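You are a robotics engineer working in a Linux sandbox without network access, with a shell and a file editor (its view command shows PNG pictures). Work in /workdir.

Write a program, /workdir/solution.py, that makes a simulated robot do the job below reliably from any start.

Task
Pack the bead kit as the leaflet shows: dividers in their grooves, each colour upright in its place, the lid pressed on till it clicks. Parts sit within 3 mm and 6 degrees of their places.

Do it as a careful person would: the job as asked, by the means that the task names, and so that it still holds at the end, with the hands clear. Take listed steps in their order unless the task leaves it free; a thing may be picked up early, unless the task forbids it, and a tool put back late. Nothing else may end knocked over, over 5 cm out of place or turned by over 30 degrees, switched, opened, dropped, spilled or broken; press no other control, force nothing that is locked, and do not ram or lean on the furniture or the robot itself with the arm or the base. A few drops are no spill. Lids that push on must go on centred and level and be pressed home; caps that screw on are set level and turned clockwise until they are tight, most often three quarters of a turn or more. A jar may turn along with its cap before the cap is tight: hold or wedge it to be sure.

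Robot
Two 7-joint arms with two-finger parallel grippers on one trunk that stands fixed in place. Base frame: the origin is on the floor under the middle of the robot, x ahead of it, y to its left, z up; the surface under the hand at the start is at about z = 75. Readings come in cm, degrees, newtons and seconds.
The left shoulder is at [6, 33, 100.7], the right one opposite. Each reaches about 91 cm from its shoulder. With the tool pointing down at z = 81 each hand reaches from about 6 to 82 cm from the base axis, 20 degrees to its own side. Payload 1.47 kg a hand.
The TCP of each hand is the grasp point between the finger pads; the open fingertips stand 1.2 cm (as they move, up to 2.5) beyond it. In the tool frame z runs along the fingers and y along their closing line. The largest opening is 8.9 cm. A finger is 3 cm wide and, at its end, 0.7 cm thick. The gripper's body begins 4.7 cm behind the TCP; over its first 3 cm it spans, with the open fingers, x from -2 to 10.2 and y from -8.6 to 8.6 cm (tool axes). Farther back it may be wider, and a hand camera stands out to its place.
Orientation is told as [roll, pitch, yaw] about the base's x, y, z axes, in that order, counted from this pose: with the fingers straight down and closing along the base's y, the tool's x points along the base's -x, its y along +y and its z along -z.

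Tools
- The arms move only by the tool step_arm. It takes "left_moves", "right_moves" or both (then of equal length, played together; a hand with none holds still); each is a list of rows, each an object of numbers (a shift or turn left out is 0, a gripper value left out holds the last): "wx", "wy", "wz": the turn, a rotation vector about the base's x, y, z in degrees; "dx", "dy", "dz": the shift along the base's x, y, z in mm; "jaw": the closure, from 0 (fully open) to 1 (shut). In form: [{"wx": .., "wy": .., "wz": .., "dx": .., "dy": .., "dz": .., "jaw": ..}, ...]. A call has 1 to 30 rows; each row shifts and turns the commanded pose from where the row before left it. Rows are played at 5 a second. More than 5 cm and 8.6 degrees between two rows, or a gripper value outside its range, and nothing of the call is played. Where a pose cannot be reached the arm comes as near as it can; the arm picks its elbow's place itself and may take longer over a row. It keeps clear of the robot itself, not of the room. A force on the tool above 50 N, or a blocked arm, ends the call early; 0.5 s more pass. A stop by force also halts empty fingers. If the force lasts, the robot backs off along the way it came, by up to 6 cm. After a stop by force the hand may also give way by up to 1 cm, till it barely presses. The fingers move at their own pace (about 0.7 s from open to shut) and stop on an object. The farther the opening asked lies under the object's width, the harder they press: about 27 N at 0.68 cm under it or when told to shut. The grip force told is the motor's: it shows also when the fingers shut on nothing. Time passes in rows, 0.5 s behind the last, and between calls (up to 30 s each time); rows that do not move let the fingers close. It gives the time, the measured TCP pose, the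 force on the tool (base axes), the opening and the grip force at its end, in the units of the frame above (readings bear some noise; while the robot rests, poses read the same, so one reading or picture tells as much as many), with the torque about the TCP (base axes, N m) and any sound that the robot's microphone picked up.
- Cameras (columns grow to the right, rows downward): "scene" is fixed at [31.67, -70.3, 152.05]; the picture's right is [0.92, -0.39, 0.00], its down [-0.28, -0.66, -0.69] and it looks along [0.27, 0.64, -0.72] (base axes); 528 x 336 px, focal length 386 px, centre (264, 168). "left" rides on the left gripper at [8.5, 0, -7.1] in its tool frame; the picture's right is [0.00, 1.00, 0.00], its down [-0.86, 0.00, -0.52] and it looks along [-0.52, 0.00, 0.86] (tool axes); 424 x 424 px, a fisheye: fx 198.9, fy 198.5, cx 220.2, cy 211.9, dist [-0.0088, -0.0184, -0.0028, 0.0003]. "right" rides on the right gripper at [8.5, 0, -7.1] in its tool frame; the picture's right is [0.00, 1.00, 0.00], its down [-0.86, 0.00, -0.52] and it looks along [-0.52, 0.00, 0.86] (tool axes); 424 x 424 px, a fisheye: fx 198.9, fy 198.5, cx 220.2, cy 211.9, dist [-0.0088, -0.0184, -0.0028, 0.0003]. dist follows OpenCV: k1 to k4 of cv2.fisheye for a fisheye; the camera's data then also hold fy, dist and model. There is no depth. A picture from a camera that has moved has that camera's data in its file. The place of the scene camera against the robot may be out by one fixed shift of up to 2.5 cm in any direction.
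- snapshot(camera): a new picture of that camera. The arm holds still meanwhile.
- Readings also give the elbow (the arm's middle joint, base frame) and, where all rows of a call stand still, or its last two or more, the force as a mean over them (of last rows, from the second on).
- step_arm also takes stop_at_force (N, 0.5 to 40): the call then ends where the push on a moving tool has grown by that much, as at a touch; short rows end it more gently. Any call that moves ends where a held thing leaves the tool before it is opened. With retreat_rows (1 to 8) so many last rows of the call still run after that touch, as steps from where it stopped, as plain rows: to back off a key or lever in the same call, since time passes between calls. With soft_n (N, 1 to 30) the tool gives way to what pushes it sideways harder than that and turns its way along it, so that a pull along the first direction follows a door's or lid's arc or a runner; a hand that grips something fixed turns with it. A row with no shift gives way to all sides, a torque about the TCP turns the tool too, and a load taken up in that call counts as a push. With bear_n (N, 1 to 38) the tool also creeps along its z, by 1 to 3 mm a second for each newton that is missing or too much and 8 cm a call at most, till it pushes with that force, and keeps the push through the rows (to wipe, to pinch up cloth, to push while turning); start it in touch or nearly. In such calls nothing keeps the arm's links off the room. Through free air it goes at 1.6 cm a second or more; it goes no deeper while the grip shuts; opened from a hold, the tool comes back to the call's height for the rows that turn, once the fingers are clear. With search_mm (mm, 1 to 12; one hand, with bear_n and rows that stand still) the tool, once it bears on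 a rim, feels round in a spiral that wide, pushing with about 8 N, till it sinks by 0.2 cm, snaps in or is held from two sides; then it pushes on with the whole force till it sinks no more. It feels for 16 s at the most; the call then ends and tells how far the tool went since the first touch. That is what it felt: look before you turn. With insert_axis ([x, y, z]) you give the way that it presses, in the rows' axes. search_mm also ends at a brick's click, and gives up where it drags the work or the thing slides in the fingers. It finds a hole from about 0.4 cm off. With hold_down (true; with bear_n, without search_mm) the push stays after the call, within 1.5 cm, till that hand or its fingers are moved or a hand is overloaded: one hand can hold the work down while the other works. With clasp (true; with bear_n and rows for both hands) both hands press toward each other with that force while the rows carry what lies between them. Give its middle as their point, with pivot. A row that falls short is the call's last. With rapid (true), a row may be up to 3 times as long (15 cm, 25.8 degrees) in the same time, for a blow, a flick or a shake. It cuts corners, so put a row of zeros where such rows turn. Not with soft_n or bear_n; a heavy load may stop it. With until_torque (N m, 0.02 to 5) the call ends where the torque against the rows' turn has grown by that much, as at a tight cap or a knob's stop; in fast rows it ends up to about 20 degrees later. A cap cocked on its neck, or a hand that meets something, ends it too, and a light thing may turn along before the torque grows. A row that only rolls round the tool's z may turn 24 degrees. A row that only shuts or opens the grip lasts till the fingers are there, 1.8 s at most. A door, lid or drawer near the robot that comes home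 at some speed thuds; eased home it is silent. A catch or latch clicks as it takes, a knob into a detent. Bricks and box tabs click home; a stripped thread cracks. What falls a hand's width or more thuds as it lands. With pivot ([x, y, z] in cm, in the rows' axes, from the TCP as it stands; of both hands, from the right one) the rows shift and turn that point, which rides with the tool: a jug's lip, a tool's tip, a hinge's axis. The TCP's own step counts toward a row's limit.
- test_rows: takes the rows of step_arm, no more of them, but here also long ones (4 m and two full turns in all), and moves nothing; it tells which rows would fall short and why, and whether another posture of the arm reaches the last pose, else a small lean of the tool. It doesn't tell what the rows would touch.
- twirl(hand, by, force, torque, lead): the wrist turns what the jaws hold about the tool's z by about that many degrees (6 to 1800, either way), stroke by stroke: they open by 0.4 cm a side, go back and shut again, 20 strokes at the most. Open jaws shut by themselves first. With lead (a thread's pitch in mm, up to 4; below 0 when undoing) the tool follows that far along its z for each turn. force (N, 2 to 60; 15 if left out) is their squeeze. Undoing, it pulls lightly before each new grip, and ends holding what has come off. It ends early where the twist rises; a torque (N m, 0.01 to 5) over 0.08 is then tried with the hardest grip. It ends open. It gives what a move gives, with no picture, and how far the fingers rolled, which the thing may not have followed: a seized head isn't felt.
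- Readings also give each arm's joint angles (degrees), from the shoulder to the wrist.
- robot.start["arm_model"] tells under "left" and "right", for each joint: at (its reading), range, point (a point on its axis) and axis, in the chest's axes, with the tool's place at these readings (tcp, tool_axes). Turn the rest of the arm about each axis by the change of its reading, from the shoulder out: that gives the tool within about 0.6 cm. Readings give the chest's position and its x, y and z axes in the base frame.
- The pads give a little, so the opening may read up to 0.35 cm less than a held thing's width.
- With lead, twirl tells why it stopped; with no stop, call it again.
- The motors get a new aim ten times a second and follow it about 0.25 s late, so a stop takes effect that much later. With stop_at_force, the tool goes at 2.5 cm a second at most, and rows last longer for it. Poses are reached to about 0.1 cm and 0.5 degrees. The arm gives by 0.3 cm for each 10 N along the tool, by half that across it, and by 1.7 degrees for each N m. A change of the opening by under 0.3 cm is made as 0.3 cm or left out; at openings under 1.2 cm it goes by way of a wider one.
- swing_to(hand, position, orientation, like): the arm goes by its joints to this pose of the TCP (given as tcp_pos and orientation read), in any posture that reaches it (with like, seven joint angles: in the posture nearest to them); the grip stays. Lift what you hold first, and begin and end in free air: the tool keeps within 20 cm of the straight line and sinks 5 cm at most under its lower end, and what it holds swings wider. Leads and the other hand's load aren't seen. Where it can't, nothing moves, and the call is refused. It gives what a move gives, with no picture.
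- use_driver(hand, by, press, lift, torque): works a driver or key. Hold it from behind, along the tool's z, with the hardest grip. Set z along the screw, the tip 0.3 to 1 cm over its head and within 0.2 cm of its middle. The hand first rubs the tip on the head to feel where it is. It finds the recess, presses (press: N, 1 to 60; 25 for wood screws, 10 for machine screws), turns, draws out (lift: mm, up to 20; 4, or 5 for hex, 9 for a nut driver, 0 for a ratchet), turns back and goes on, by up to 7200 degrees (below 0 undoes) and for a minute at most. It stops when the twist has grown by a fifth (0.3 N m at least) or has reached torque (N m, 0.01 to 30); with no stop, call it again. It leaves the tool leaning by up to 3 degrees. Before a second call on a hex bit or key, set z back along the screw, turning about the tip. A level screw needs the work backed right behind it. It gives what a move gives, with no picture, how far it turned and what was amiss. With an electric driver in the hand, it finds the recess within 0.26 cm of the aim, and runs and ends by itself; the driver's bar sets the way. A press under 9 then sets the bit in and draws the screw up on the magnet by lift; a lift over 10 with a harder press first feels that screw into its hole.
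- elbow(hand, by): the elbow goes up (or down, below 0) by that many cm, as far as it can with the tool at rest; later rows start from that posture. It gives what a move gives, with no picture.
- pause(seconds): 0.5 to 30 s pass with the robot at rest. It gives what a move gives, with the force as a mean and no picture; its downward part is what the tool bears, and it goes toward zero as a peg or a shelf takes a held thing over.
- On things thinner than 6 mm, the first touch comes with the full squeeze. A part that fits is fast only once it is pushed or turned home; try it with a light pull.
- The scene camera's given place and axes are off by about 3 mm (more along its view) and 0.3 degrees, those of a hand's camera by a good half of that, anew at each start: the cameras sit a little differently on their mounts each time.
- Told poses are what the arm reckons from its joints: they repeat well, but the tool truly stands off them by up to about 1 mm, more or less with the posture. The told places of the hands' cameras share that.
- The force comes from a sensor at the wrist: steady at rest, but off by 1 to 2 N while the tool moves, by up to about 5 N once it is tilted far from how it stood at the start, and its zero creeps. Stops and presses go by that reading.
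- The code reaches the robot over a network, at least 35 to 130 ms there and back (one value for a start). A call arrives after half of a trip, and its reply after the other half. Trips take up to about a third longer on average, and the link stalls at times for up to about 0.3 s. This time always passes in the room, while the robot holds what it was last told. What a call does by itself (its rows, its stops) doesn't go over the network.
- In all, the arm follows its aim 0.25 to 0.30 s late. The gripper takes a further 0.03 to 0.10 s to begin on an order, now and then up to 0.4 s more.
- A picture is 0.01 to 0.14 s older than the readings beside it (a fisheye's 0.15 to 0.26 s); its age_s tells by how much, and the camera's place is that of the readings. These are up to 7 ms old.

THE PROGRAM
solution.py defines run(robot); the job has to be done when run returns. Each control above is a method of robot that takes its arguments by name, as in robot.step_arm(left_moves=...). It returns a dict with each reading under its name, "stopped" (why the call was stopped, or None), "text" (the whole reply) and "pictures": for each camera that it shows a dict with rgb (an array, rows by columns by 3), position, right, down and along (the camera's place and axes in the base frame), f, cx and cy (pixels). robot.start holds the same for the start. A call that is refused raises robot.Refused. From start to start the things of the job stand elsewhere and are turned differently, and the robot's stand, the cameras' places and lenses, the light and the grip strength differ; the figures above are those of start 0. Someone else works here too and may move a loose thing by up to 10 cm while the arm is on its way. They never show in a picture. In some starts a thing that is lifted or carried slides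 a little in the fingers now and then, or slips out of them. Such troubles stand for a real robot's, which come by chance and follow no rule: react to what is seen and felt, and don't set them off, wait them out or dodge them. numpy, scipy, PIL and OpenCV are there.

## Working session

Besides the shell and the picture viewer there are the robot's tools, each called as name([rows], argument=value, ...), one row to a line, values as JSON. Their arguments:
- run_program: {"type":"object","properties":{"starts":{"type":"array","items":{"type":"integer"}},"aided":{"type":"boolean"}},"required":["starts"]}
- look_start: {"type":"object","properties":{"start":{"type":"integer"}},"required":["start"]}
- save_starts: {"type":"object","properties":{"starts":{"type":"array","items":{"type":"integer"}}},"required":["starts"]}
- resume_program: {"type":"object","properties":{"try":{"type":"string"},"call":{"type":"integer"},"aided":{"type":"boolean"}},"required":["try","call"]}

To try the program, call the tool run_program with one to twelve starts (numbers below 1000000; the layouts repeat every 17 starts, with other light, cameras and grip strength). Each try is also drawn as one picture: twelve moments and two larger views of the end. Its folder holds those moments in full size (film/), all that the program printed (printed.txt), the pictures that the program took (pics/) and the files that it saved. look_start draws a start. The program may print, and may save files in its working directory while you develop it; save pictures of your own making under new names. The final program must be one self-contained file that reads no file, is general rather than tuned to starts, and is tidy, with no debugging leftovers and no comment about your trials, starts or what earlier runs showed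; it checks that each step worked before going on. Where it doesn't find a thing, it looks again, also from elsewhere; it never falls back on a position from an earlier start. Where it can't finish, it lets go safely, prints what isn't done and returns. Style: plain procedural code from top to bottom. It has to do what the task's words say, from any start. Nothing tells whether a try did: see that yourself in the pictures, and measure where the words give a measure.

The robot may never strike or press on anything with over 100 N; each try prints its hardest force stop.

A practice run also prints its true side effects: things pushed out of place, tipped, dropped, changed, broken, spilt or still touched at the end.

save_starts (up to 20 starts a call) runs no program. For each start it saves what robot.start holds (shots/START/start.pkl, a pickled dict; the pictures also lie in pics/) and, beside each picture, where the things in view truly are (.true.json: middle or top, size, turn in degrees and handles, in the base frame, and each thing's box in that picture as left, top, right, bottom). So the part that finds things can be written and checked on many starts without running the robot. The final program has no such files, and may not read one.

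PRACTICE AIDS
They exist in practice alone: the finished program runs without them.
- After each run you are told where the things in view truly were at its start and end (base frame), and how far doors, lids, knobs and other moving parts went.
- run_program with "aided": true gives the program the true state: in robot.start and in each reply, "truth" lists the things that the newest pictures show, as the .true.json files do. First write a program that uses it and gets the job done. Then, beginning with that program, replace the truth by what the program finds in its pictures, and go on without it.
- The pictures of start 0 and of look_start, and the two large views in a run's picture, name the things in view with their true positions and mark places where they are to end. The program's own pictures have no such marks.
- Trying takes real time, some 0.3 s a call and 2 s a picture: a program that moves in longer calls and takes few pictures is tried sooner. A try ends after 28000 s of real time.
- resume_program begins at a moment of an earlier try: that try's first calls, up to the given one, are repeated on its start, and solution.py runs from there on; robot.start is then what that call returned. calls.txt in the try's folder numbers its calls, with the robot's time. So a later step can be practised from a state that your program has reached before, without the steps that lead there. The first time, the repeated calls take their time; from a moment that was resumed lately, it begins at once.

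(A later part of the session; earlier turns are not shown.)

run_program(starts=[148,150,152,153,154,155,156,157,158,159,160,161])

```text
start 148: the program ran to its end; ended at 867 s after 590 calls; force stops 0; side effects: none; picture: runs/068_start148/film.png
truly, at the start (base frame, cm): long divider middle [73.5, -10.0, 77.2], turned -90.0 degrees; short divider middle [67.0, 8.5, 77.2], turned 0.0 degrees; short divider middle [67.0, 12.5, 77.2], turned 0.0 degrees; short divider middle [67.0, 16.5, 77.2], turned 0.0 degrees; short divider middle [67.0, 20.5, 77.2], turned 0.0 degrees; pony bead pack middle [72.2, -44.0, 77.7], turned 55.0 degrees; pony bead pack middle [55.0, 10.8, 77.7], turned -100.0 degrees; pony bead pack middle [70.5, -28.5, 77.7], turned -90.0 degrees; pony bead pack middle [47.1, 18.8, 77.7], turned -84.0 degrees; elastic cord reel middle [53.6, -42.7, 77.7], turned -77.0 degrees; elastic cord reel middle [61.9, 25.6, 77.7], turned 124.0 degrees; pony bead pack middle [54.7, 25.1, 77.7], turned -98.0 degrees; pony bead pack middle [59.1, -26.7, 77.7], turned 162.0 degrees; pony bead pack middle [50.3, -32.6, 77.7], turned 39.0 degrees; pony bead pack middle [71.0, -37.2, 77.7], turned 101.0 degrees; bead kit lid middle [50.8, -10.0, 78.0], turned -90.0 degrees
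truly, at the end (base frame, cm): long divider middle [64.1, -10.0, 77.6], turned -90.0 degrees; short divider middle [64.1, -2.7, 77.6], turned 0.0 degrees; short divider middle [64.1, -7.6, 77.6], turned 0.0 degrees; short divider middle [64.1, -12.5, 77.6], turned 0.0 degrees; short divider middle [64.1, -17.4, 77.6], turned 0.0 degrees; pony bead pack middle [66.6, -0.1, 78.1], turned 97.0 degrees; pony bead pack middle [66.5, -5.1, 78.1], turned -110.0 degrees; pony bead pack middle [66.6, -10.0, 78.1], turned -60.0 degrees; pony bead pack middle [66.6, -14.9, 78.1], turned -107.0 degrees; elastic cord reel middle [66.5, -19.9, 78.1], turned -28.0 degrees; elastic cord reel middle [61.5, -0.2, 78.1], turned 96.0 degrees; pony bead pack middle [61.7, -5.1, 78.1], turned -128.0 degrees; pony bead pack middle [61.7, -10.0, 78.1], turned 171.0 degrees; pony bead pack middle [61.6, -14.9, 78.1], turned 69.0 degrees; pony bead pack middle [61.6, -19.9, 78.1], turned 142.0 degrees; bead kit lid middle [64.1, -10.0, 80.4], turned -90.0 degrees
The kit is packed and its lid has clicked.

start 150: the program ran to its end; ended at 924 s after 652 calls; force stops 0; side effects: none; picture: runs/068_start150/film.png
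truly, at the start (base frame, cm): long divider middle [63.5, -5.0, 77.2], turned -90.0 degrees; short divider middle [57.0, 13.5, 77.2], turned 0.0 degrees; short divider middle [57.0, 17.5, 77.2], turned 0.0 degrees; short divider middle [57.0, 21.5, 77.2], turned 0.0 degrees; short divider middle [57.0, 25.5, 77.2], turned 0.0 degrees; pony bead pack middle [49.6, -36.3, 77.7], turned 159.0 degrees; pony bead pack middle [31.2, 26.1, 76.6], turned 92.0 degrees; pony bead pack middle [54.3, -21.8, 77.7], turned -164.0 degrees; pony bead pack middle [40.2, 14.3, 77.7], turned 18.0 degrees; elastic cord reel middle [59.5, -38.0, 77.7], turned -87.0 degrees; elastic cord reel middle [48.2, 32.7, 77.0], turned -58.0 degrees; pony bead pack middle [42.4, 23.4, 77.7], turned 173.0 degrees; pony bead pack middle [43.8, -21.4, 77.7], turned -146.0 degrees; pony bead pack middle [42.0, -31.6, 77.7], turned -127.0 degrees; pony bead pack middle [62.5, -32.5, 77.7], turned 88.0 degrees; bead kit lid middle [40.8, -5.0, 78.0], turned -90.0 degrees
truly, at the end (base frame, cm): long divider middle [54.1, -5.0, 77.6], turned -90.0 degrees; short divider middle [54.1, 2.3, 77.6], turned 0.0 degrees; short divider middle [54.0, -2.5, 77.6], turned 0.0 degrees; short divider middle [54.1, -7.4, 77.6], turned 0.0 degrees; short divider middle [54.1, -12.3, 77.6], turned 0.0 degrees; pony bead pack middle [56.6, 4.8, 78.1], turned -162.0 degrees; pony bead pack middle [56.5, 0.0, 78.1], turned -134.0 degrees; pony bead pack middle [56.5, -5.0, 78.1], turned -145.0 degrees; pony bead pack middle [56.5, -9.8, 78.1], turned 8.0 degrees; elastic cord reel middle [56.5, -14.8, 78.1], turned -48.0 degrees; elastic cord reel middle [51.6, 4.8, 78.1], turned -57.0 degrees; pony bead pack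 middle [51.6, 0.0, 78.1], turned 153.0 degrees; pony bead pack middle [51.7, -5.0, 78.1], turned -125.0 degrees; pony bead pack middle [51.6, -10.0, 78.1], turned -98.0 degrees; pony bead pack middle [51.6, -14.9, 78.1], turned 122.0 degrees; bead kit lid middle [54.1, -5.0, 80.4], turned -90.0 degrees
The kit is packed and its lid has clicked.

start 152: the program ran to its end; ended at 901 s after 602 calls; force stops 0; side effects: none; picture: runs/068_start152/film.png
truly, at the start (base frame, cm): long divider middle [63.5, 0.0, 77.2], turned -90.0 degrees; short divider middle [57.0, 18.5, 77.2], turned 0.0 degrees; short divider middle [57.0, 22.5, 77.2], turned 0.0 degrees; short divider middle [57.0, 26.5, 77.2], turned 0.0 degrees; short divider middle [57.0, 30.5, 77.2], turned 0.0 degrees; pony bead pack middle [60.5, -35.5, 77.7], turned 127.0 degrees; pony bead pack middle [42.1, 34.7, 77.7], turned 60.0 degrees; pony bead pack middle [46.4, -19.3, 77.7], turned -177.0 degrees; pony bead pack middle [38.8, 23.7, 77.7], turned -68.0 degrees; elastic cord reel middle [44.5, -35.6, 77.7], turned 79.0 degrees; elastic cord reel middle [35.9, 18.1, 77.7], turned 93.0 degrees; pony bead pack middle [36.5, 29.8, 77.7], turned 81.0 degrees; pony bead pack middle [37.2, -19.8, 77.7], turned -51.0 degrees; pony bead pack middle [45.4, -28.8, 77.7], turned -137.0 degrees; pony bead pack middle [70.2, -24.7, 76.6], turned 83.0 degrees; bead kit lid middle [40.8, 0.0, 78.0], turned -90.0 degrees
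truly, at the end (base frame, cm): long divider middle [54.0, 0.0, 77.6], turned -90.0 degrees; short divider middle [54.1, 7.3, 77.6], turned 0.0 degrees; short divider middle [54.1, 2.5, 77.6], turned 0.0 degrees; short divider middle [54.0, -2.4, 77.6], turned 0.0 degrees; short divider middle [54.1, -7.4, 77.6], turned 0.0 degrees; pony bead pack middle [56.6, 9.8, 78.1], turned 169.0 degrees; pony bead pack middle [56.6, 4.9, 78.1], turned 19.0 degrees; pony bead pack middle [56.5, 0.0, 78.1], turned -158.0 degrees; pony bead pack middle [56.5, -4.9, 78.1], turned -88.0 degrees; elastic cord reel middle [56.5, -9.8, 78.1], turned 123.0 degrees; elastic cord reel middle [51.4, 9.8, 78.1], turned 79.0 degrees; pony bead pack middle [51.5, 5.0, 78.1], turned 51.0 degrees; pony bead pack middle [51.6, -0.1, 78.1], turned -42.0 degrees; pony bead pack middle [51.5, -5.0, 78.1], turned -107.0 degrees; pony bead pack middle [51.5, -9.8, 78.1], turned -178.0 degrees; bead kit lid middle [54.0, 0.0, 80.4], turned -90.0 degrees
The kit is packed and its lid has clicked.

start 153: the program ran to its end; ended at 873 s after 608 calls; force stops 0; side effects: none; picture: runs/068_start153/film.png
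truly, at the start (base frame, cm): long divider middle [73.5, -10.0, 77.2], turned -90.0 degrees; short divider middle [67.0, 8.5, 77.2], turned 0.0 degrees; short divider middle [67.0, 12.5, 77.2], turned 0.0 degrees; short divider middle [67.0, 16.5, 77.2], turned 0.0 degrees; short divider middle [67.0, 20.5, 77.2], turned 0.0 degrees; pony bead pack middle [50.7, -33.2, 77.7], turned 13.0 degrees; pony bead pack middle [56.4, 25.3, 77.7], turned 141.0 degrees; pony bead pack middle [73.8, -25.7, 77.7], turned 146.0 degrees; pony bead pack middle [64.9, 27.6, 76.5], turned 128.0 degrees; elastic cord reel middle [52.5, -40.6, 77.7], turned 134.0 degrees; elastic cord reel middle [56.1, 13.7, 77.7], turned -167.0 degrees; pony bead pack middle [45.9, 20.1, 77.7], turned -163.0 degrees; pony bead pack middle [48.9, -26.4, 77.7], turned -17.0 degrees; pony bead pack middle [59.4, -32.9, 77.7], turned -128.0 degrees; pony bead pack middle [71.2, -33.1, 77.7], turned -84.0 degrees; bead kit lid middle [50.8, -10.0, 78.0], turned -90.0 degrees
truly, at the end (base frame, cm): long divider middle [64.1, -10.0, 77.6], turned -90.0 degrees; short divider middle [64.1, -2.6, 77.6], turned 0.0 degrees; short divider middle [64.1, -7.5, 77.6], turned 0.0 degrees; short divider middle [64.1, -12.4, 77.6], turned 0.0 degrees; short divider middle [64.1, -17.3, 77.6], turned 0.0 degrees; pony bead pack middle [66.6, -0.2, 78.1], turned 42.0 degrees; pony bead pack middle [66.6, -5.0, 78.1], turned 106.0 degrees; pony bead pack middle [66.6, -9.9, 78.1], turned 176.0 degrees; pony bead pack middle [66.6, -14.9, 78.1], turned 93.0 degrees; elastic cord reel middle [66.6, -19.8, 78.1], turned 170.0 degrees; elastic cord reel middle [61.6, -0.1, 78.1], turned -176.0 degrees; pony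 bead pack middle [61.6, -5.1, 78.1], turned 177.0 degrees; pony bead pack middle [61.6, -10.0, 78.1], turned 13.0 degrees; pony bead pack middle [61.6, -14.9, 78.1], turned -99.0 degrees; pony bead pack middle [61.5, -19.8, 78.1], turned -56.0 degrees; bead kit lid middle [64.1, -10.0, 80.4], turned -90.0 degrees
The kit is packed and its lid has clicked.

start 154: the program ran to its end; ended at 1086 s after 734 calls; force stops 0; side effects: none; picture: runs/068_start154/film.png
truly, at the start (base frame, cm): long divider middle [63.5, -10.0, 77.2], turned -90.0 degrees; short divider middle [57.0, 8.5, 77.2], turned 0.0 degrees; short divider middle [57.0, 12.5, 77.2], turned 0.0 degrees; short divider middle [57.0, 16.5, 77.2], turned 0.0 degrees; short divider middle [57.0, 20.5, 77.2], turned 0.0 degrees; pony bead pack middle [40.1, -35.3, 77.7], turned -19.0 degrees; pony bead pack middle [34.7, 8.1, 77.7], turned -96.0 degrees; pony bead pack middle [48.8, -30.1, 77.7], turned 10.0 degrees; pony bead pack middle [55.1, 29.3, 76.6], turned -179.0 degrees; elastic cord reel middle [45.0, -41.3, 77.7], turned -145.0 degrees; elastic cord reel middle [48.6, 16.4, 77.7], turned -162.0 degrees; pony bead pack middle [42.8, 21.9, 77.7], turned 164.0 degrees; pony bead pack middle [40.2, -28.0, 77.7], turned 63.0 degrees; pony bead pack middle [63.4, -44.4, 77.7], turned 20.0 degrees; pony bead pack middle [66.3, -32.6, 77.7], turned -58.0 degrees; bead kit lid middle [40.8, -10.0, 78.0], turned -90.0 degrees
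truly, at the end (base frame, cm): long divider middle [54.1, -10.0, 77.6], turned -90.0 degrees; short divider middle [54.1, -2.7, 77.6], turned 0.0 degrees; short divider middle [54.1, -7.5, 77.6], turned 0.0 degrees; short divider middle [54.1, -12.5, 77.6], turned 0.0 degrees; short divider middle [54.1, -17.3, 77.6], turned 0.0 degrees; pony bead pack middle [56.7, -0.2, 78.1], turned 20.0 degrees; pony bead pack middle [56.6, -5.0, 78.1], turned -87.0 degrees; pony bead pack middle [56.5, -10.0, 78.1], turned 40.0 degrees; pony bead pack middle [56.7, -14.9, 78.1], turned 10.0 degrees; elastic cord reel middle [56.6, -19.7, 78.1], turned -96.0 degrees; elastic cord reel middle [51.7, -0.1, 78.1], turned -169.0 degrees; pony bead pack middle [51.6, -5.1, 78.1], turned 145.0 degrees; pony bead pack middle [51.6, -9.9, 78.1], turned 101.0 degrees; pony bead pack middle [51.6, -14.9, 78.1], turned 70.0 degrees; pony bead pack middle [51.6, -19.8, 78.1], turned -17.0 degrees; bead kit lid middle [54.1, -10.0, 80.4], turned -90.0 degrees
short divider 1: it slipped out of the fingers.
cell 8 (purple): the fingers missed it.
The kit is packed and its lid has clicked.

start 155: the program ran to its end; ended at 899 s after 612 calls; force stops 0; side effects: none; picture: runs/068_start155/film.png
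truly, at the start (base frame, cm): long divider middle [63.5, 5.0, 77.2], turned -90.0 degrees; short divider middle [57.0, 23.5, 77.2], turned 0.0 degrees; short divider middle [57.0, 27.5, 77.2], turned 0.0 degrees; short divider middle [57.0, 31.5, 77.2], turned 0.0 degrees; short divider middle [57.0, 35.5, 77.2], turned 0.0 degrees; pony bead pack middle [60.4, -29.1, 77.7], turned 115.0 degrees; pony bead pack middle [35.8, 32.1, 77.7], turned 103.0 degrees; pony bead pack middle [57.2, -14.2, 77.7], turned 144.0 degrees; pony bead pack middle [36.5, 22.5, 77.7], turned -74.0 degrees; elastic cord reel middle [41.6, -26.8, 77.7], turned -21.0 degrees; elastic cord reel middle [55.8, 40.0, 77.7], turned -115.0 degrees; pony bead pack middle [64.6, 40.8, 77.7], turned 89.0 degrees; pony bead pack middle [40.2, -13.4, 77.7], turned 108.0 degrees; pony bead pack middle [52.1, -24.4, 77.7], turned 10.0 degrees; pony bead pack middle [65.1, -20.2, 77.7], turned -131.0 degrees; bead kit lid middle [40.8, 5.0, 78.0], turned -90.0 degrees
truly, at the end (base frame, cm): long divider middle [54.1, 5.0, 77.6], turned -90.0 degrees; short divider middle [54.1, 12.3, 77.6], turned 0.0 degrees; short divider middle [54.1, 7.4, 77.6], turned 0.0 degrees; short divider middle [54.1, 2.5, 77.6], turned 0.0 degrees; short divider middle [54.1, -2.4, 77.6], turned 0.0 degrees; pony bead pack middle [56.6, 14.9, 78.1], turned 146.0 degrees; pony bead pack middle [56.5, 10.0, 78.1], turned 75.0 degrees; pony bead pack middle [56.5, 5.1, 78.1], turned 153.0 degrees; pony bead pack middle [56.6, 0.1, 78.1], turned -97.0 degrees; elastic cord reel middle [56.6, -4.8, 78.1], turned -1.0 degrees; elastic cord reel middle [51.5, 14.8, 78.1], turned -154.0 degrees; pony bead pack middle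 [51.5, 9.9, 78.1], turned 48.0 degrees; pony bead pack middle [51.7, 5.0, 78.1], turned 118.0 degrees; pony bead pack middle [51.6, 0.1, 78.1], turned 30.0 degrees; pony bead pack middle [51.5, -4.9, 78.1], turned -112.0 degrees; bead kit lid middle [54.1, 5.0, 80.4], turned -90.0 degrees
cell 4 (green): it is not where it was.
The kit is packed and its lid has clicked.

start 156: the program ran to its end; ended at 835 s after 596 calls; force stops 0; side effects: none; picture: runs/068_start156/film.png
truly, at the start (base frame, cm): long divider middle [68.5, -5.0, 77.2], turned -90.0 degrees; short divider middle [62.0, 13.5, 77.2], turned 0.0 degrees; short divider middle [62.0, 17.5, 77.2], turned 0.0 degrees; short divider middle [62.0, 21.5, 77.2], turned 0.0 degrees; short divider middle [62.0, 25.5, 77.2], turned 0.0 degrees; pony bead pack middle [66.8, -36.2, 77.7], turned 179.0 degrees; pony bead pack middle [47.3, 27.0, 77.7], turned 19.0 degrees; pony bead pack middle [68.6, -24.0, 77.7], turned 93.0 degrees; pony bead pack middle [45.2, 14.5, 77.7], turned -58.0 degrees; elastic cord reel middle [50.1, -36.6, 77.7], turned 146.0 degrees; elastic cord reel middle [66.4, 33.4, 76.5], turned -115.0 degrees; pony bead pack middle [54.4, 34.7, 76.6], turned 173.0 degrees; pony bead pack middle [62.5, -24.7, 77.7], turned 97.0 degrees; pony bead pack middle [43.0, -30.6, 77.7], turned 36.0 degrees; pony bead pack middle [75.0, -32.4, 76.5], turned -104.0 degrees; bead kit lid middle [45.8, -5.0, 78.0], turned -90.0 degrees
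truly, at the end (base frame, cm): long divider middle [59.1, -5.0, 77.6], turned -90.0 degrees; short divider middle [59.1, 2.4, 77.6], turned 0.0 degrees; short divider middle [59.1, -2.5, 77.6], turned 0.0 degrees; short divider middle [59.1, -7.4, 77.6], turned 0.0 degrees; short divider middle [59.1, -12.3, 77.6], turned 0.0 degrees; pony bead pack middle [61.5, 4.9, 78.1], turned -143.0 degrees; pony bead pack middle [61.5, 0.0, 78.1], turned -11.0 degrees; pony bead pack middle [61.7, -4.9, 78.1], turned 123.0 degrees; pony bead pack middle [61.8, -9.8, 78.1], turned -77.0 degrees; elastic cord reel middle [61.5, -14.8, 78.1], turned -172.0 degrees; elastic cord reel middle [56.5, 4.9, 78.1], turned -155.0 degrees; pony bead pack middle [56.6, 0.0, 78.1], turned -19.0 degrees; pony bead pack middle [56.6, -4.9, 78.1], turned 126.0 degrees; pony bead pack middle [56.7, -9.9, 78.1], turned 66.0 degrees; pony bead pack middle [56.7, -14.8, 78.1], turned -78.0 degrees; bead kit lid middle [59.1, -5.0, 80.4], turned -90.0 degrees
The kit is packed and its lid has clicked.

start 157: the program ran to its end; ended at 911 s after 622 calls; force stops 0; side effects: none; picture: runs/068_start157/film.png
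truly, at the start (base frame, cm): long divider middle [58.5, -10.0, 77.2], turned -90.0 degrees; short divider middle [52.0, 8.5, 77.2], turned 0.0 degrees; short divider middle [52.0, 12.5, 77.2], turned 0.0 degrees; short divider middle [52.0, 16.5, 77.2], turned 0.0 degrees; short divider middle [52.0, 20.5, 77.2], turned 0.0 degrees; pony bead pack middle [32.6, -35.7, 77.7], turned -39.0 degrees; pony bead pack middle [47.0, 28.2, 76.5], turned -28.0 degrees; pony bead pack middle [56.3, -27.0, 77.7], turned -80.0 degrees; pony bead pack middle [43.1, 8.8, 77.7], turned 150.0 degrees; elastic cord reel middle [37.5, -41.8, 77.7], turned 15.0 degrees; elastic cord reel middle [64.8, 22.8, 76.6], turned 92.0 degrees; pony bead pack middle [36.0, 13.5, 77.7], turned 28.0 degrees; pony bead pack middle [48.0, -29.2, 77.7], turned -32.0 degrees; pony bead pack middle [40.1, -50.1, 76.6], turned -4.0 degrees; pony bead pack middle [64.1, -39.2, 76.5], turned 45.0 degrees; bead kit lid middle [35.8, -10.0, 78.0], turned -90.0 degrees
truly, at the end (base frame, cm): long divider middle [49.1, -10.0, 77.6], turned -90.0 degrees; short divider middle [49.1, -2.7, 77.6], turned 0.0 degrees; short divider middle [49.1, -7.6, 77.6], turned 0.0 degrees; short divider middle [49.0, -12.4, 77.6], turned 0.0 degrees; short divider middle [49.0, -17.4, 77.6], turned 0.0 degrees; pony bead pack middle [51.5, -0.2, 78.1], turned 0.0 degrees; pony bead pack middle [51.6, -5.1, 78.1], turned -58.0 degrees; pony bead pack middle [51.6, -10.0, 78.1], turned -50.0 degrees; pony bead pack middle [51.7, -14.8, 78.1], turned 150.0 degrees; elastic cord reel middle [51.6, -19.8, 78.1], turned 64.0 degrees; elastic cord reel middle [46.6, -0.3, 78.1], turned -57.0 degrees; pony bead pack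 middle [46.5, -5.2, 78.1], turned 29.0 degrees; pony bead pack middle [46.6, -10.0, 78.1], turned -2.0 degrees; pony bead pack middle [46.5, -14.9, 78.1], turned 130.0 degrees; pony bead pack middle [46.7, -19.9, 78.1], turned 83.0 degrees; bead kit lid middle [49.1, -10.0, 80.4], turned -90.0 degrees
The kit is packed and its lid has clicked.

start 158: the program ran to its end; ended at 873 s after 595 calls; force stops 0; side effects: none; picture: runs/068_start158/film.png
truly, at the start (base frame, cm): long divider middle [68.5, 10.0, 77.2], turned -90.0 degrees; short divider middle [62.0, 28.5, 77.2], turned 0.0 degrees; short divider middle [62.0, 32.5, 77.2], turned 0.0 degrees; short divider middle [62.0, 36.5, 77.2], turned 0.0 degrees; short divider middle [62.0, 40.5, 77.2], turned 0.0 degrees; pony bead pack middle [39.8, -9.3, 77.7], turned 61.0 degrees; pony bead pack middle [40.8, 26.4, 77.7], turned -139.0 degrees; pony bead pack middle [59.3, -6.4, 77.7], turned 155.0 degrees; pony bead pack middle [70.6, 43.2, 77.7], turned 104.0 degrees; elastic cord reel middle [73.2, -20.9, 77.0], turned 116.0 degrees; elastic cord reel middle [43.1, 32.8, 77.7], turned -32.0 degrees; pony bead pack middle [51.0, 48.0, 76.5], turned 117.0 degrees; pony bead pack middle [46.5, -7.2, 77.7], turned 134.0 degrees; pony bead pack middle [46.7, -22.4, 77.7], turned 165.0 degrees; pony bead pack middle [69.1, -14.4, 77.7], turned 38.0 degrees; bead kit lid middle [45.8, 10.0, 78.0], turned -90.0 degrees
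truly, at the end (base frame, cm): long divider middle [59.1, 9.9, 77.6], turned -90.0 degrees; short divider middle [59.1, 17.3, 77.6], turned 0.0 degrees; short divider middle [59.1, 12.3, 77.6], turned 0.0 degrees; short divider middle [59.1, 7.5, 77.6], turned 0.0 degrees; short divider middle [59.1, 2.6, 77.6], turned 0.0 degrees; pony bead pack middle [61.6, 19.6, 78.1], turned 79.0 degrees; pony bead pack middle [61.6, 14.8, 78.1], turned -169.0 degrees; pony bead pack middle [61.6, 10.0, 78.1], turned 155.0 degrees; pony bead pack middle [61.6, 5.0, 78.1], turned 64.0 degrees; elastic cord reel middle [61.6, 0.1, 78.1], turned 33.0 degrees; elastic cord reel middle [56.6, 19.7, 78.1], turned -59.0 degrees; pony bead pack middle [56.7, 14.9, 78.1], turned 67.0 degrees; pony bead pack middle [56.5, 10.0, 78.1], turned 133.0 degrees; pony bead pack middle [56.6, 5.0, 78.1], turned -174.0 degrees; pony bead pack middle [56.7, 0.1, 78.1], turned 56.0 degrees; bead kit lid middle [59.1, 9.9, 80.4], turned -90.0 degrees
cell 2 (orange): it is not where it was.
The kit is packed and its lid has clicked.

start 159: the program ran to its end; ended at 796 s after 558 calls; force stops 0; side effects: none; picture: runs/068_start159/film.png
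truly, at the start (base frame, cm): long divider middle [58.5, 10.0, 77.2], turned -90.0 degrees; short divider middle [52.0, 28.5, 77.2], turned 0.0 degrees; short divider middle [52.0, 32.5, 77.2], turned 0.0 degrees; short divider middle [52.0, 36.5, 77.2], turned 0.0 degrees; short divider middle [52.0, 40.5, 77.2], turned 0.0 degrees; pony bead pack middle [44.0, -27.9, 76.5], turned -51.0 degrees; pony bead pack middle [61.1, 43.7, 77.7], turned -71.0 degrees; pony bead pack middle [50.9, -8.7, 77.7], turned -112.0 degrees; pony bead pack middle [29.7, 35.1, 77.7], turned -69.0 degrees; elastic cord reel middle [54.1, -24.7, 77.7], turned 103.0 degrees; elastic cord reel middle [42.6, 43.6, 77.7], turned 122.0 degrees; pony bead pack middle [33.3, 43.3, 77.7], turned 125.0 degrees; pony bead pack middle [41.6, -6.7, 77.7], turned -54.0 degrees; pony bead pack middle [41.8, -18.3, 77.7], turned -45.0 degrees; pony bead pack middle [60.8, -13.9, 77.7], turned -153.0 degrees; bead kit lid middle [35.8, 10.0, 78.0], turned -90.0 degrees
truly, at the end (base frame, cm): long divider middle [49.1, 9.9, 77.6], turned -90.0 degrees; short divider middle [49.1, 17.3, 77.6], turned 0.0 degrees; short divider middle [49.1, 12.4, 77.6], turned 0.0 degrees; short divider middle [49.1, 7.5, 77.6], turned 0.0 degrees; short divider middle [49.1, 2.6, 77.6], turned 0.0 degrees; pony bead pack middle [51.6, 19.8, 78.1], turned 9.0 degrees; pony bead pack middle [51.6, 14.9, 78.1], turned -121.0 degrees; pony bead pack middle [51.6, 9.9, 78.1], turned -103.0 degrees; pony bead pack middle [51.6, 5.0, 78.1], turned -109.0 degrees; elastic cord reel middle [51.5, 0.1, 78.1], turned 131.0 degrees; elastic cord reel middle [46.5, 19.8, 78.1], turned 73.0 degrees; pony bead pack middle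 [46.6, 14.9, 78.1], turned 64.0 degrees; pony bead pack middle [46.7, 10.0, 78.1], turned -53.0 degrees; pony bead pack middle [46.7, 5.1, 78.1], turned -35.0 degrees; pony bead pack middle [46.7, 0.1, 78.1], turned -133.0 degrees; bead kit lid middle [49.1, 9.9, 80.4], turned -90.0 degrees
The kit is packed and its lid has clicked.

start 160: the program ran to its end; ended at 815 s after 568 calls; force stops 0; side effects: none; picture: runs/068_start160/film.png
truly, at the start (base frame, cm): long divider middle [63.5, 0.0, 77.2], turned -90.0 degrees; short divider middle [57.0, 18.5, 77.2], turned 0.0 degrees; short divider middle [57.0, 22.5, 77.2], turned 0.0 degrees; short divider middle [57.0, 26.5, 77.2], turned 0.0 degrees; short divider middle [57.0, 30.5, 77.2], turned 0.0 degrees; pony bead pack middle [47.3, -32.6, 77.7], turned 147.0 degrees; pony bead pack middle [39.4, 16.4, 77.7], turned 16.0 degrees; pony bead pack middle [59.4, -19.9, 77.7], turned 149.0 degrees; pony bead pack middle [36.4, 21.7, 77.7], turned -161.0 degrees; elastic cord reel middle [41.0, -27.3, 77.7], turned 66.0 degrees; elastic cord reel middle [37.5, 33.1, 77.7], turned -111.0 degrees; pony bead pack middle [70.1, 30.3, 76.6], turned -95.0 degrees; pony bead pack middle [50.7, -16.4, 77.7], turned -52.0 degrees; pony bead pack middle [61.8, -33.5, 77.7], turned -154.0 degrees; pony bead pack middle [66.3, -15.5, 77.7], turned -105.0 degrees; bead kit lid middle [40.8, 0.0, 78.0], turned -90.0 degrees
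truly, at the end (base frame, cm): long divider middle [54.1, 0.1, 77.6], turned -90.0 degrees; short divider middle [54.0, 7.4, 77.6], turned 0.0 degrees; short divider middle [54.1, 2.5, 77.6], turned 0.0 degrees; short divider middle [54.1, -2.3, 77.6], turned 0.0 degrees; short divider middle [54.1, -7.3, 77.6], turned 0.0 degrees; pony bead pack middle [56.5, 9.9, 78.1], turned 177.0 degrees; pony bead pack middle [56.6, 5.1, 78.1], turned 7.0 degrees; pony bead pack middle [56.6, 0.2, 78.1], turned 169.0 degrees; pony bead pack middle [56.6, -4.8, 78.1], turned -171.0 degrees; elastic cord reel middle [56.6, -9.7, 78.1], turned 97.0 degrees; elastic cord reel middle [51.5, 9.9, 78.1], turned -148.0 degrees; pony bead pack middle [51.5, 4.9, 78.1], turned 139.0 degrees; pony bead pack middle [51.6, 0.2, 78.1], turned -52.0 degrees; pony bead pack middle [51.6, -4.8, 78.1], turned -113.0 degrees; pony bead pack middle [51.6, -9.8, 78.1], turned -84.0 degrees; bead kit lid middle [54.0, 0.1, 80.4], turned -90.0 degrees
The kit is packed and its lid has clicked.

start 161: the program ran to its end; ended at 1028 s after 674 calls; force stops 0; side effects: none; picture: runs/068_start161/film.png
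truly, at the start (base frame, cm): long divider middle [68.5, 5.0, 77.2], turned -90.0 degrees; short divider middle [62.0, 23.5, 77.2], turned 0.0 degrees; short divider middle [62.0, 27.5, 77.2], turned 0.0 degrees; short divider middle [62.0, 31.5, 77.2], turned 0.0 degrees; short divider middle [62.0, 35.5, 77.2], turned 0.0 degrees; pony bead pack middle [67.4, -30.0, 77.7], turned -136.0 degrees; pony bead pack middle [58.0, 44.9, 76.6], turned 2.0 degrees; pony bead pack middle [63.8, -15.4, 77.7], turned 170.0 degrees; pony bead pack middle [49.6, 44.7, 76.6], turned 177.0 degrees; elastic cord reel middle [48.0, -19.2, 77.7], turned -93.0 degrees; elastic cord reel middle [45.9, 29.4, 77.7], turned -56.0 degrees; pony bead pack middle [35.9, 20.8, 76.6], turned 95.0 degrees; pony bead pack middle [56.5, -14.1, 77.7], turned 171.0 degrees; pony bead pack middle [59.0, -22.3, 77.7], turned -74.0 degrees; pony bead pack middle [67.3, -22.0, 77.7], turned 96.0 degrees; bead kit lid middle [45.8, 5.0, 78.0], turned -90.0 degrees
truly, at the end (base frame, cm): long divider middle [59.1, 5.0, 77.6], turned -90.0 degrees; short divider middle [59.1, 12.4, 77.6], turned 0.0 degrees; short divider middle [59.1, 7.5, 77.6], turned 0.0 degrees; short divider middle [59.1, 2.5, 77.6], turned 0.0 degrees; short divider middle [59.1, -2.4, 77.6], turned 0.0 degrees; pony bead pack middle [61.5, 14.8, 78.1], turned -95.0 degrees; pony bead pack middle [61.6, 10.0, 78.1], turned 104.0 degrees; pony bead pack middle [61.6, 5.1, 78.1], turned -170.0 degrees; pony bead pack middle [61.7, 0.2, 78.1], turned 40.0 degrees; elastic cord reel middle [61.5, -4.8, 78.1], turned -75.0 degrees; elastic cord reel middle [56.5, 14.8, 78.1], turned -84.0 degrees; pony bead pack middle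 [56.7, 9.9, 78.1], turned -165.0 degrees; pony bead pack middle [56.6, 4.9, 78.1], turned -179.0 degrees; pony bead pack middle [56.6, 0.0, 78.1], turned -54.0 degrees; pony bead pack middle [56.6, -4.9, 78.1], turned 117.0 degrees; bead kit lid middle [59.1, 5.0, 80.4], turned -90.0 degrees
The kit is packed and its lid has clicked.
```

```bash
cd /workdir; cmp solution.py final_v4.py && echo "solution == final_v4"
python - <<'E'
import numpy as np
# true end places from the run's reply: long, 4 short, 10 rounds (leaflet order), lid
R={148:"64.1,-10 64.1,-2.7 64.1,-7.6 64.1,-12.5 64.1,-17.4 66.6,-.1 66.5,-5.1 66.6,-10 66.6,-14.9 66.5,-19.9 61.5,-.2 61.7,-5.1 61.7,-10 61.6,-14.9 61.6,-19.9 64.1,-10",
150:"54.1,-5 54.1,2.3 54,-2.5 54.1,-7.4 54.1,-12.3 56.6,4.8 56.5,0 56.5,-5 56.5,-9.8 56.5,-14.8 51.6,4.8 51.6,0 51.7,-5 51.6,-10 51.6,-14.9 54.1,-5",
152:"54,0 54.1,7.3 54.1,2.5 54,-2.4 54.1,-7.4 56.6,9.8 56.6,4.9 56.5,0 56.5,-4.9 56.5,-9.8 51.4,9.8 51.5,5 51.6,-.1 51.5,-5 51.5,-9.8 54,0",
153:"64.1,-10 64.1,-2.6 64.1,-7.5 64.1,-12.4 64.1,-17.3 66.6,-.2 66.6,-5 66.6,-9.9 66.6,-14.9 66.6,-19.8 61.6,-.1 61.6,-5.1 61.6,-10 61.6,-14.9 61.5,-19.8 64.1,-10",
154:"54.1,-10 54.1,-2.7 54.1,-7.5 54.1,-12.5 54.1,-17.3 56.7,-.2 56.6,-5 56.5,-10 56.7,-14.9 56.6,-19.7 51.7,-.1 51.6,-5.1 51.6,-9.9 51.6,-14.9 51.6,-19.8 54.1,-10",
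155:"54.1,5 54.1,12.3 54.1,7.4 54.1,2.5 54.1,-2.4 56.6,14.9 56.5,10 56.5,5.1 56.6,.1 56.6,-4.8 51.5,14.8 51.5,9.9 51.7,5 51.6,.1 51.5,-4.9 54.1,5",
156:"59.1,-5 59.1,2.4 59.1,-2.5 59.1,-7.4 59.1,-12.3 61.5,4.9 61.5,0 61.7,-4.9 61.8,-9.8 61.5,-14.8 56.5,4.9 56.6,0 56.6,-4.9 56.7,-9.9 56.7,-14.8 59.1,-5",
157:"49.1,-10 49.1,-2.7 49.1,-7.6 49,-12.4 49,-17.4 51.5,-.2 51.6,-5.1 51.6,-10 51.7,-14.8 51.6,-19.8 46.6,-.3 46.5,-5.2 46.6,-10 46.5,-14.9 46.7,-19.9 49.1,-10",
158:"59.1,9.9 59.1,17.3 59.1,12.3 59.1,7.5 59.1,2.6 61.6,19.6 61.6,14.8 61.6,10 61.6,5 61.6,.1 56.6,19.7 56.7,14.9 56.5,10 56.6,5 56.7,.1 59.1,9.9",
159:"49.1,9.9 49.1,17.3 49.1,12.4 49.1,7.5 49.1,2.6 51.6,19.8 51.6,14.9 51.6,9.9 51.6,5 51.5,.1 46.5,19.8 46.6,14.9 46.7,10 46.7,5.1 46.7,.1 49.1,9.9",
160:"54.1,.1 54,7.4 54.1,2.5 54.1,-2.3 54.1,-7.3 56.5,9.9 56.6,5.1 56.6,.2 56.6,-4.8 56.6,-9.7 51.5,9.9 51.5,4.9 51.6,.2 51.6,-4.8 51.6,-9.8 54,.1",
161:"59.1,5 59.1,12.4 59.1,7.5 59.1,2.5 59.1,-2.4 61.5,14.8 61.6,10 61.6,5.1 61.7,.2 61.5,-4.8 56.5,14.8 56.7,9.9 56.6,4.9 56.6,0 56.6,-4.9 59.1,5"}
for row in (2.45,2.5):
    want=[(0,0)]+[(0,4.9*(2.5-n)) for n in range(1,5)]+[(row*(1-2*(i//5)),4.9*(2-i%5)) for i in range(10)]
    out=[]
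    for s,t in R.items():
        p=np.array([[float(v) for v in q.split(',')] for q in t.split()])
        out.append('%d:%.1f'%(s,10*np.linalg.norm(p[:-1]-p[-1]-want,axis=1).max()))
    print('row offset',row,'worst miss mm',' '.join(out))
E
grep -nE "open\(|pickle|truth|import os|debug|TODO" solution.py
```

```text
solution == final_v4
row offset 2.45 worst miss mm 148:1.5 150:1.1 152:1.5 153:1.5 154:1.5 155:1.8 156:2.7 157:1.8 158:1.8 159:1.8 160:1.8 161:1.8
row offset 2.5 worst miss mm 148:1.4 150:1.4 152:1.4 153:1.0 154:1.4 155:1.4 156:2.2 157:1.4 158:1.4 159:1.4 160:1.4 161:1.4
```

View /workdir/runs/068_start154/film.png

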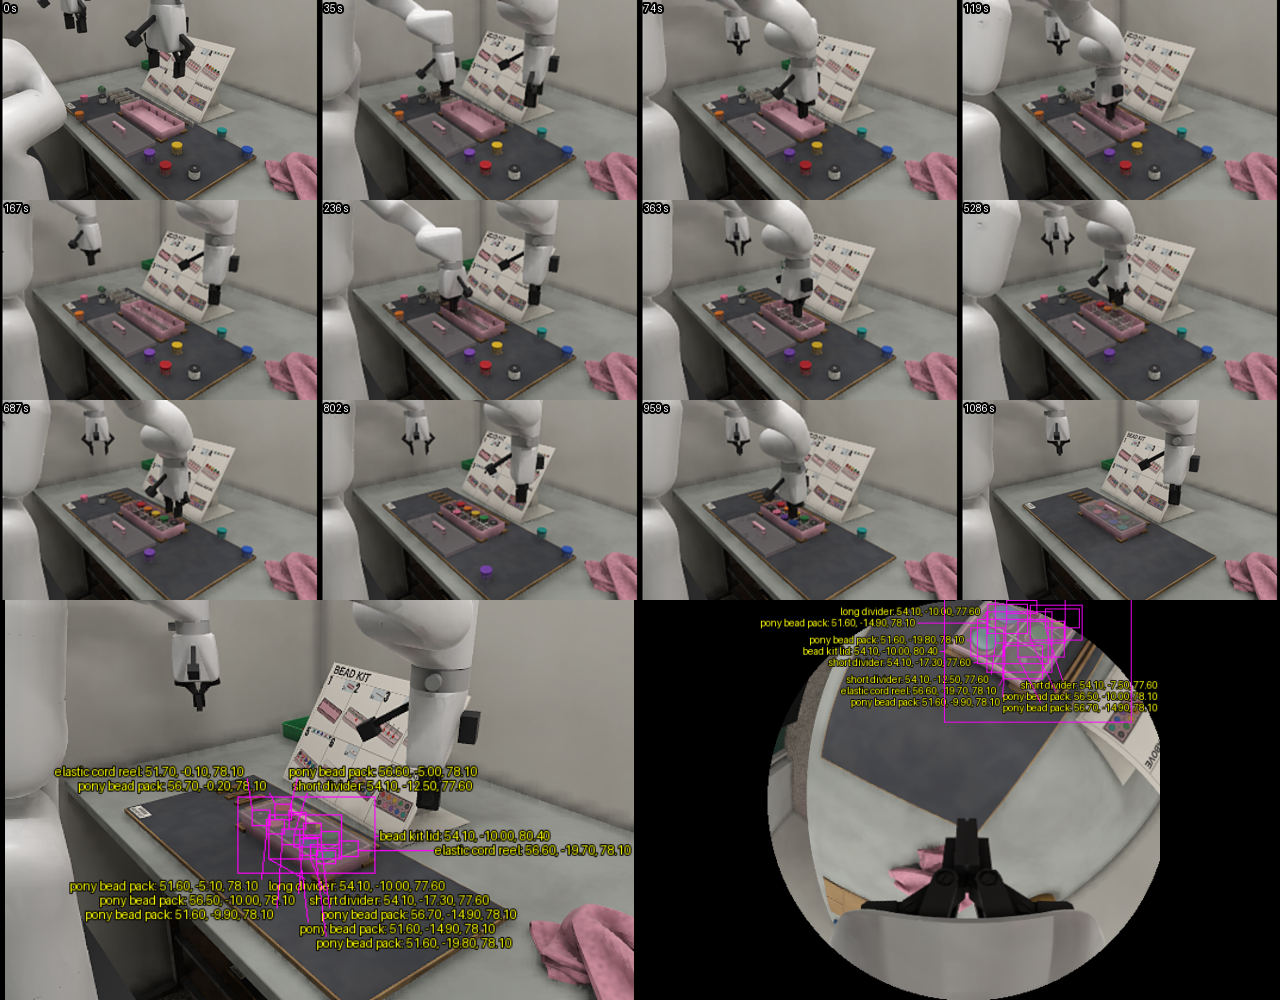

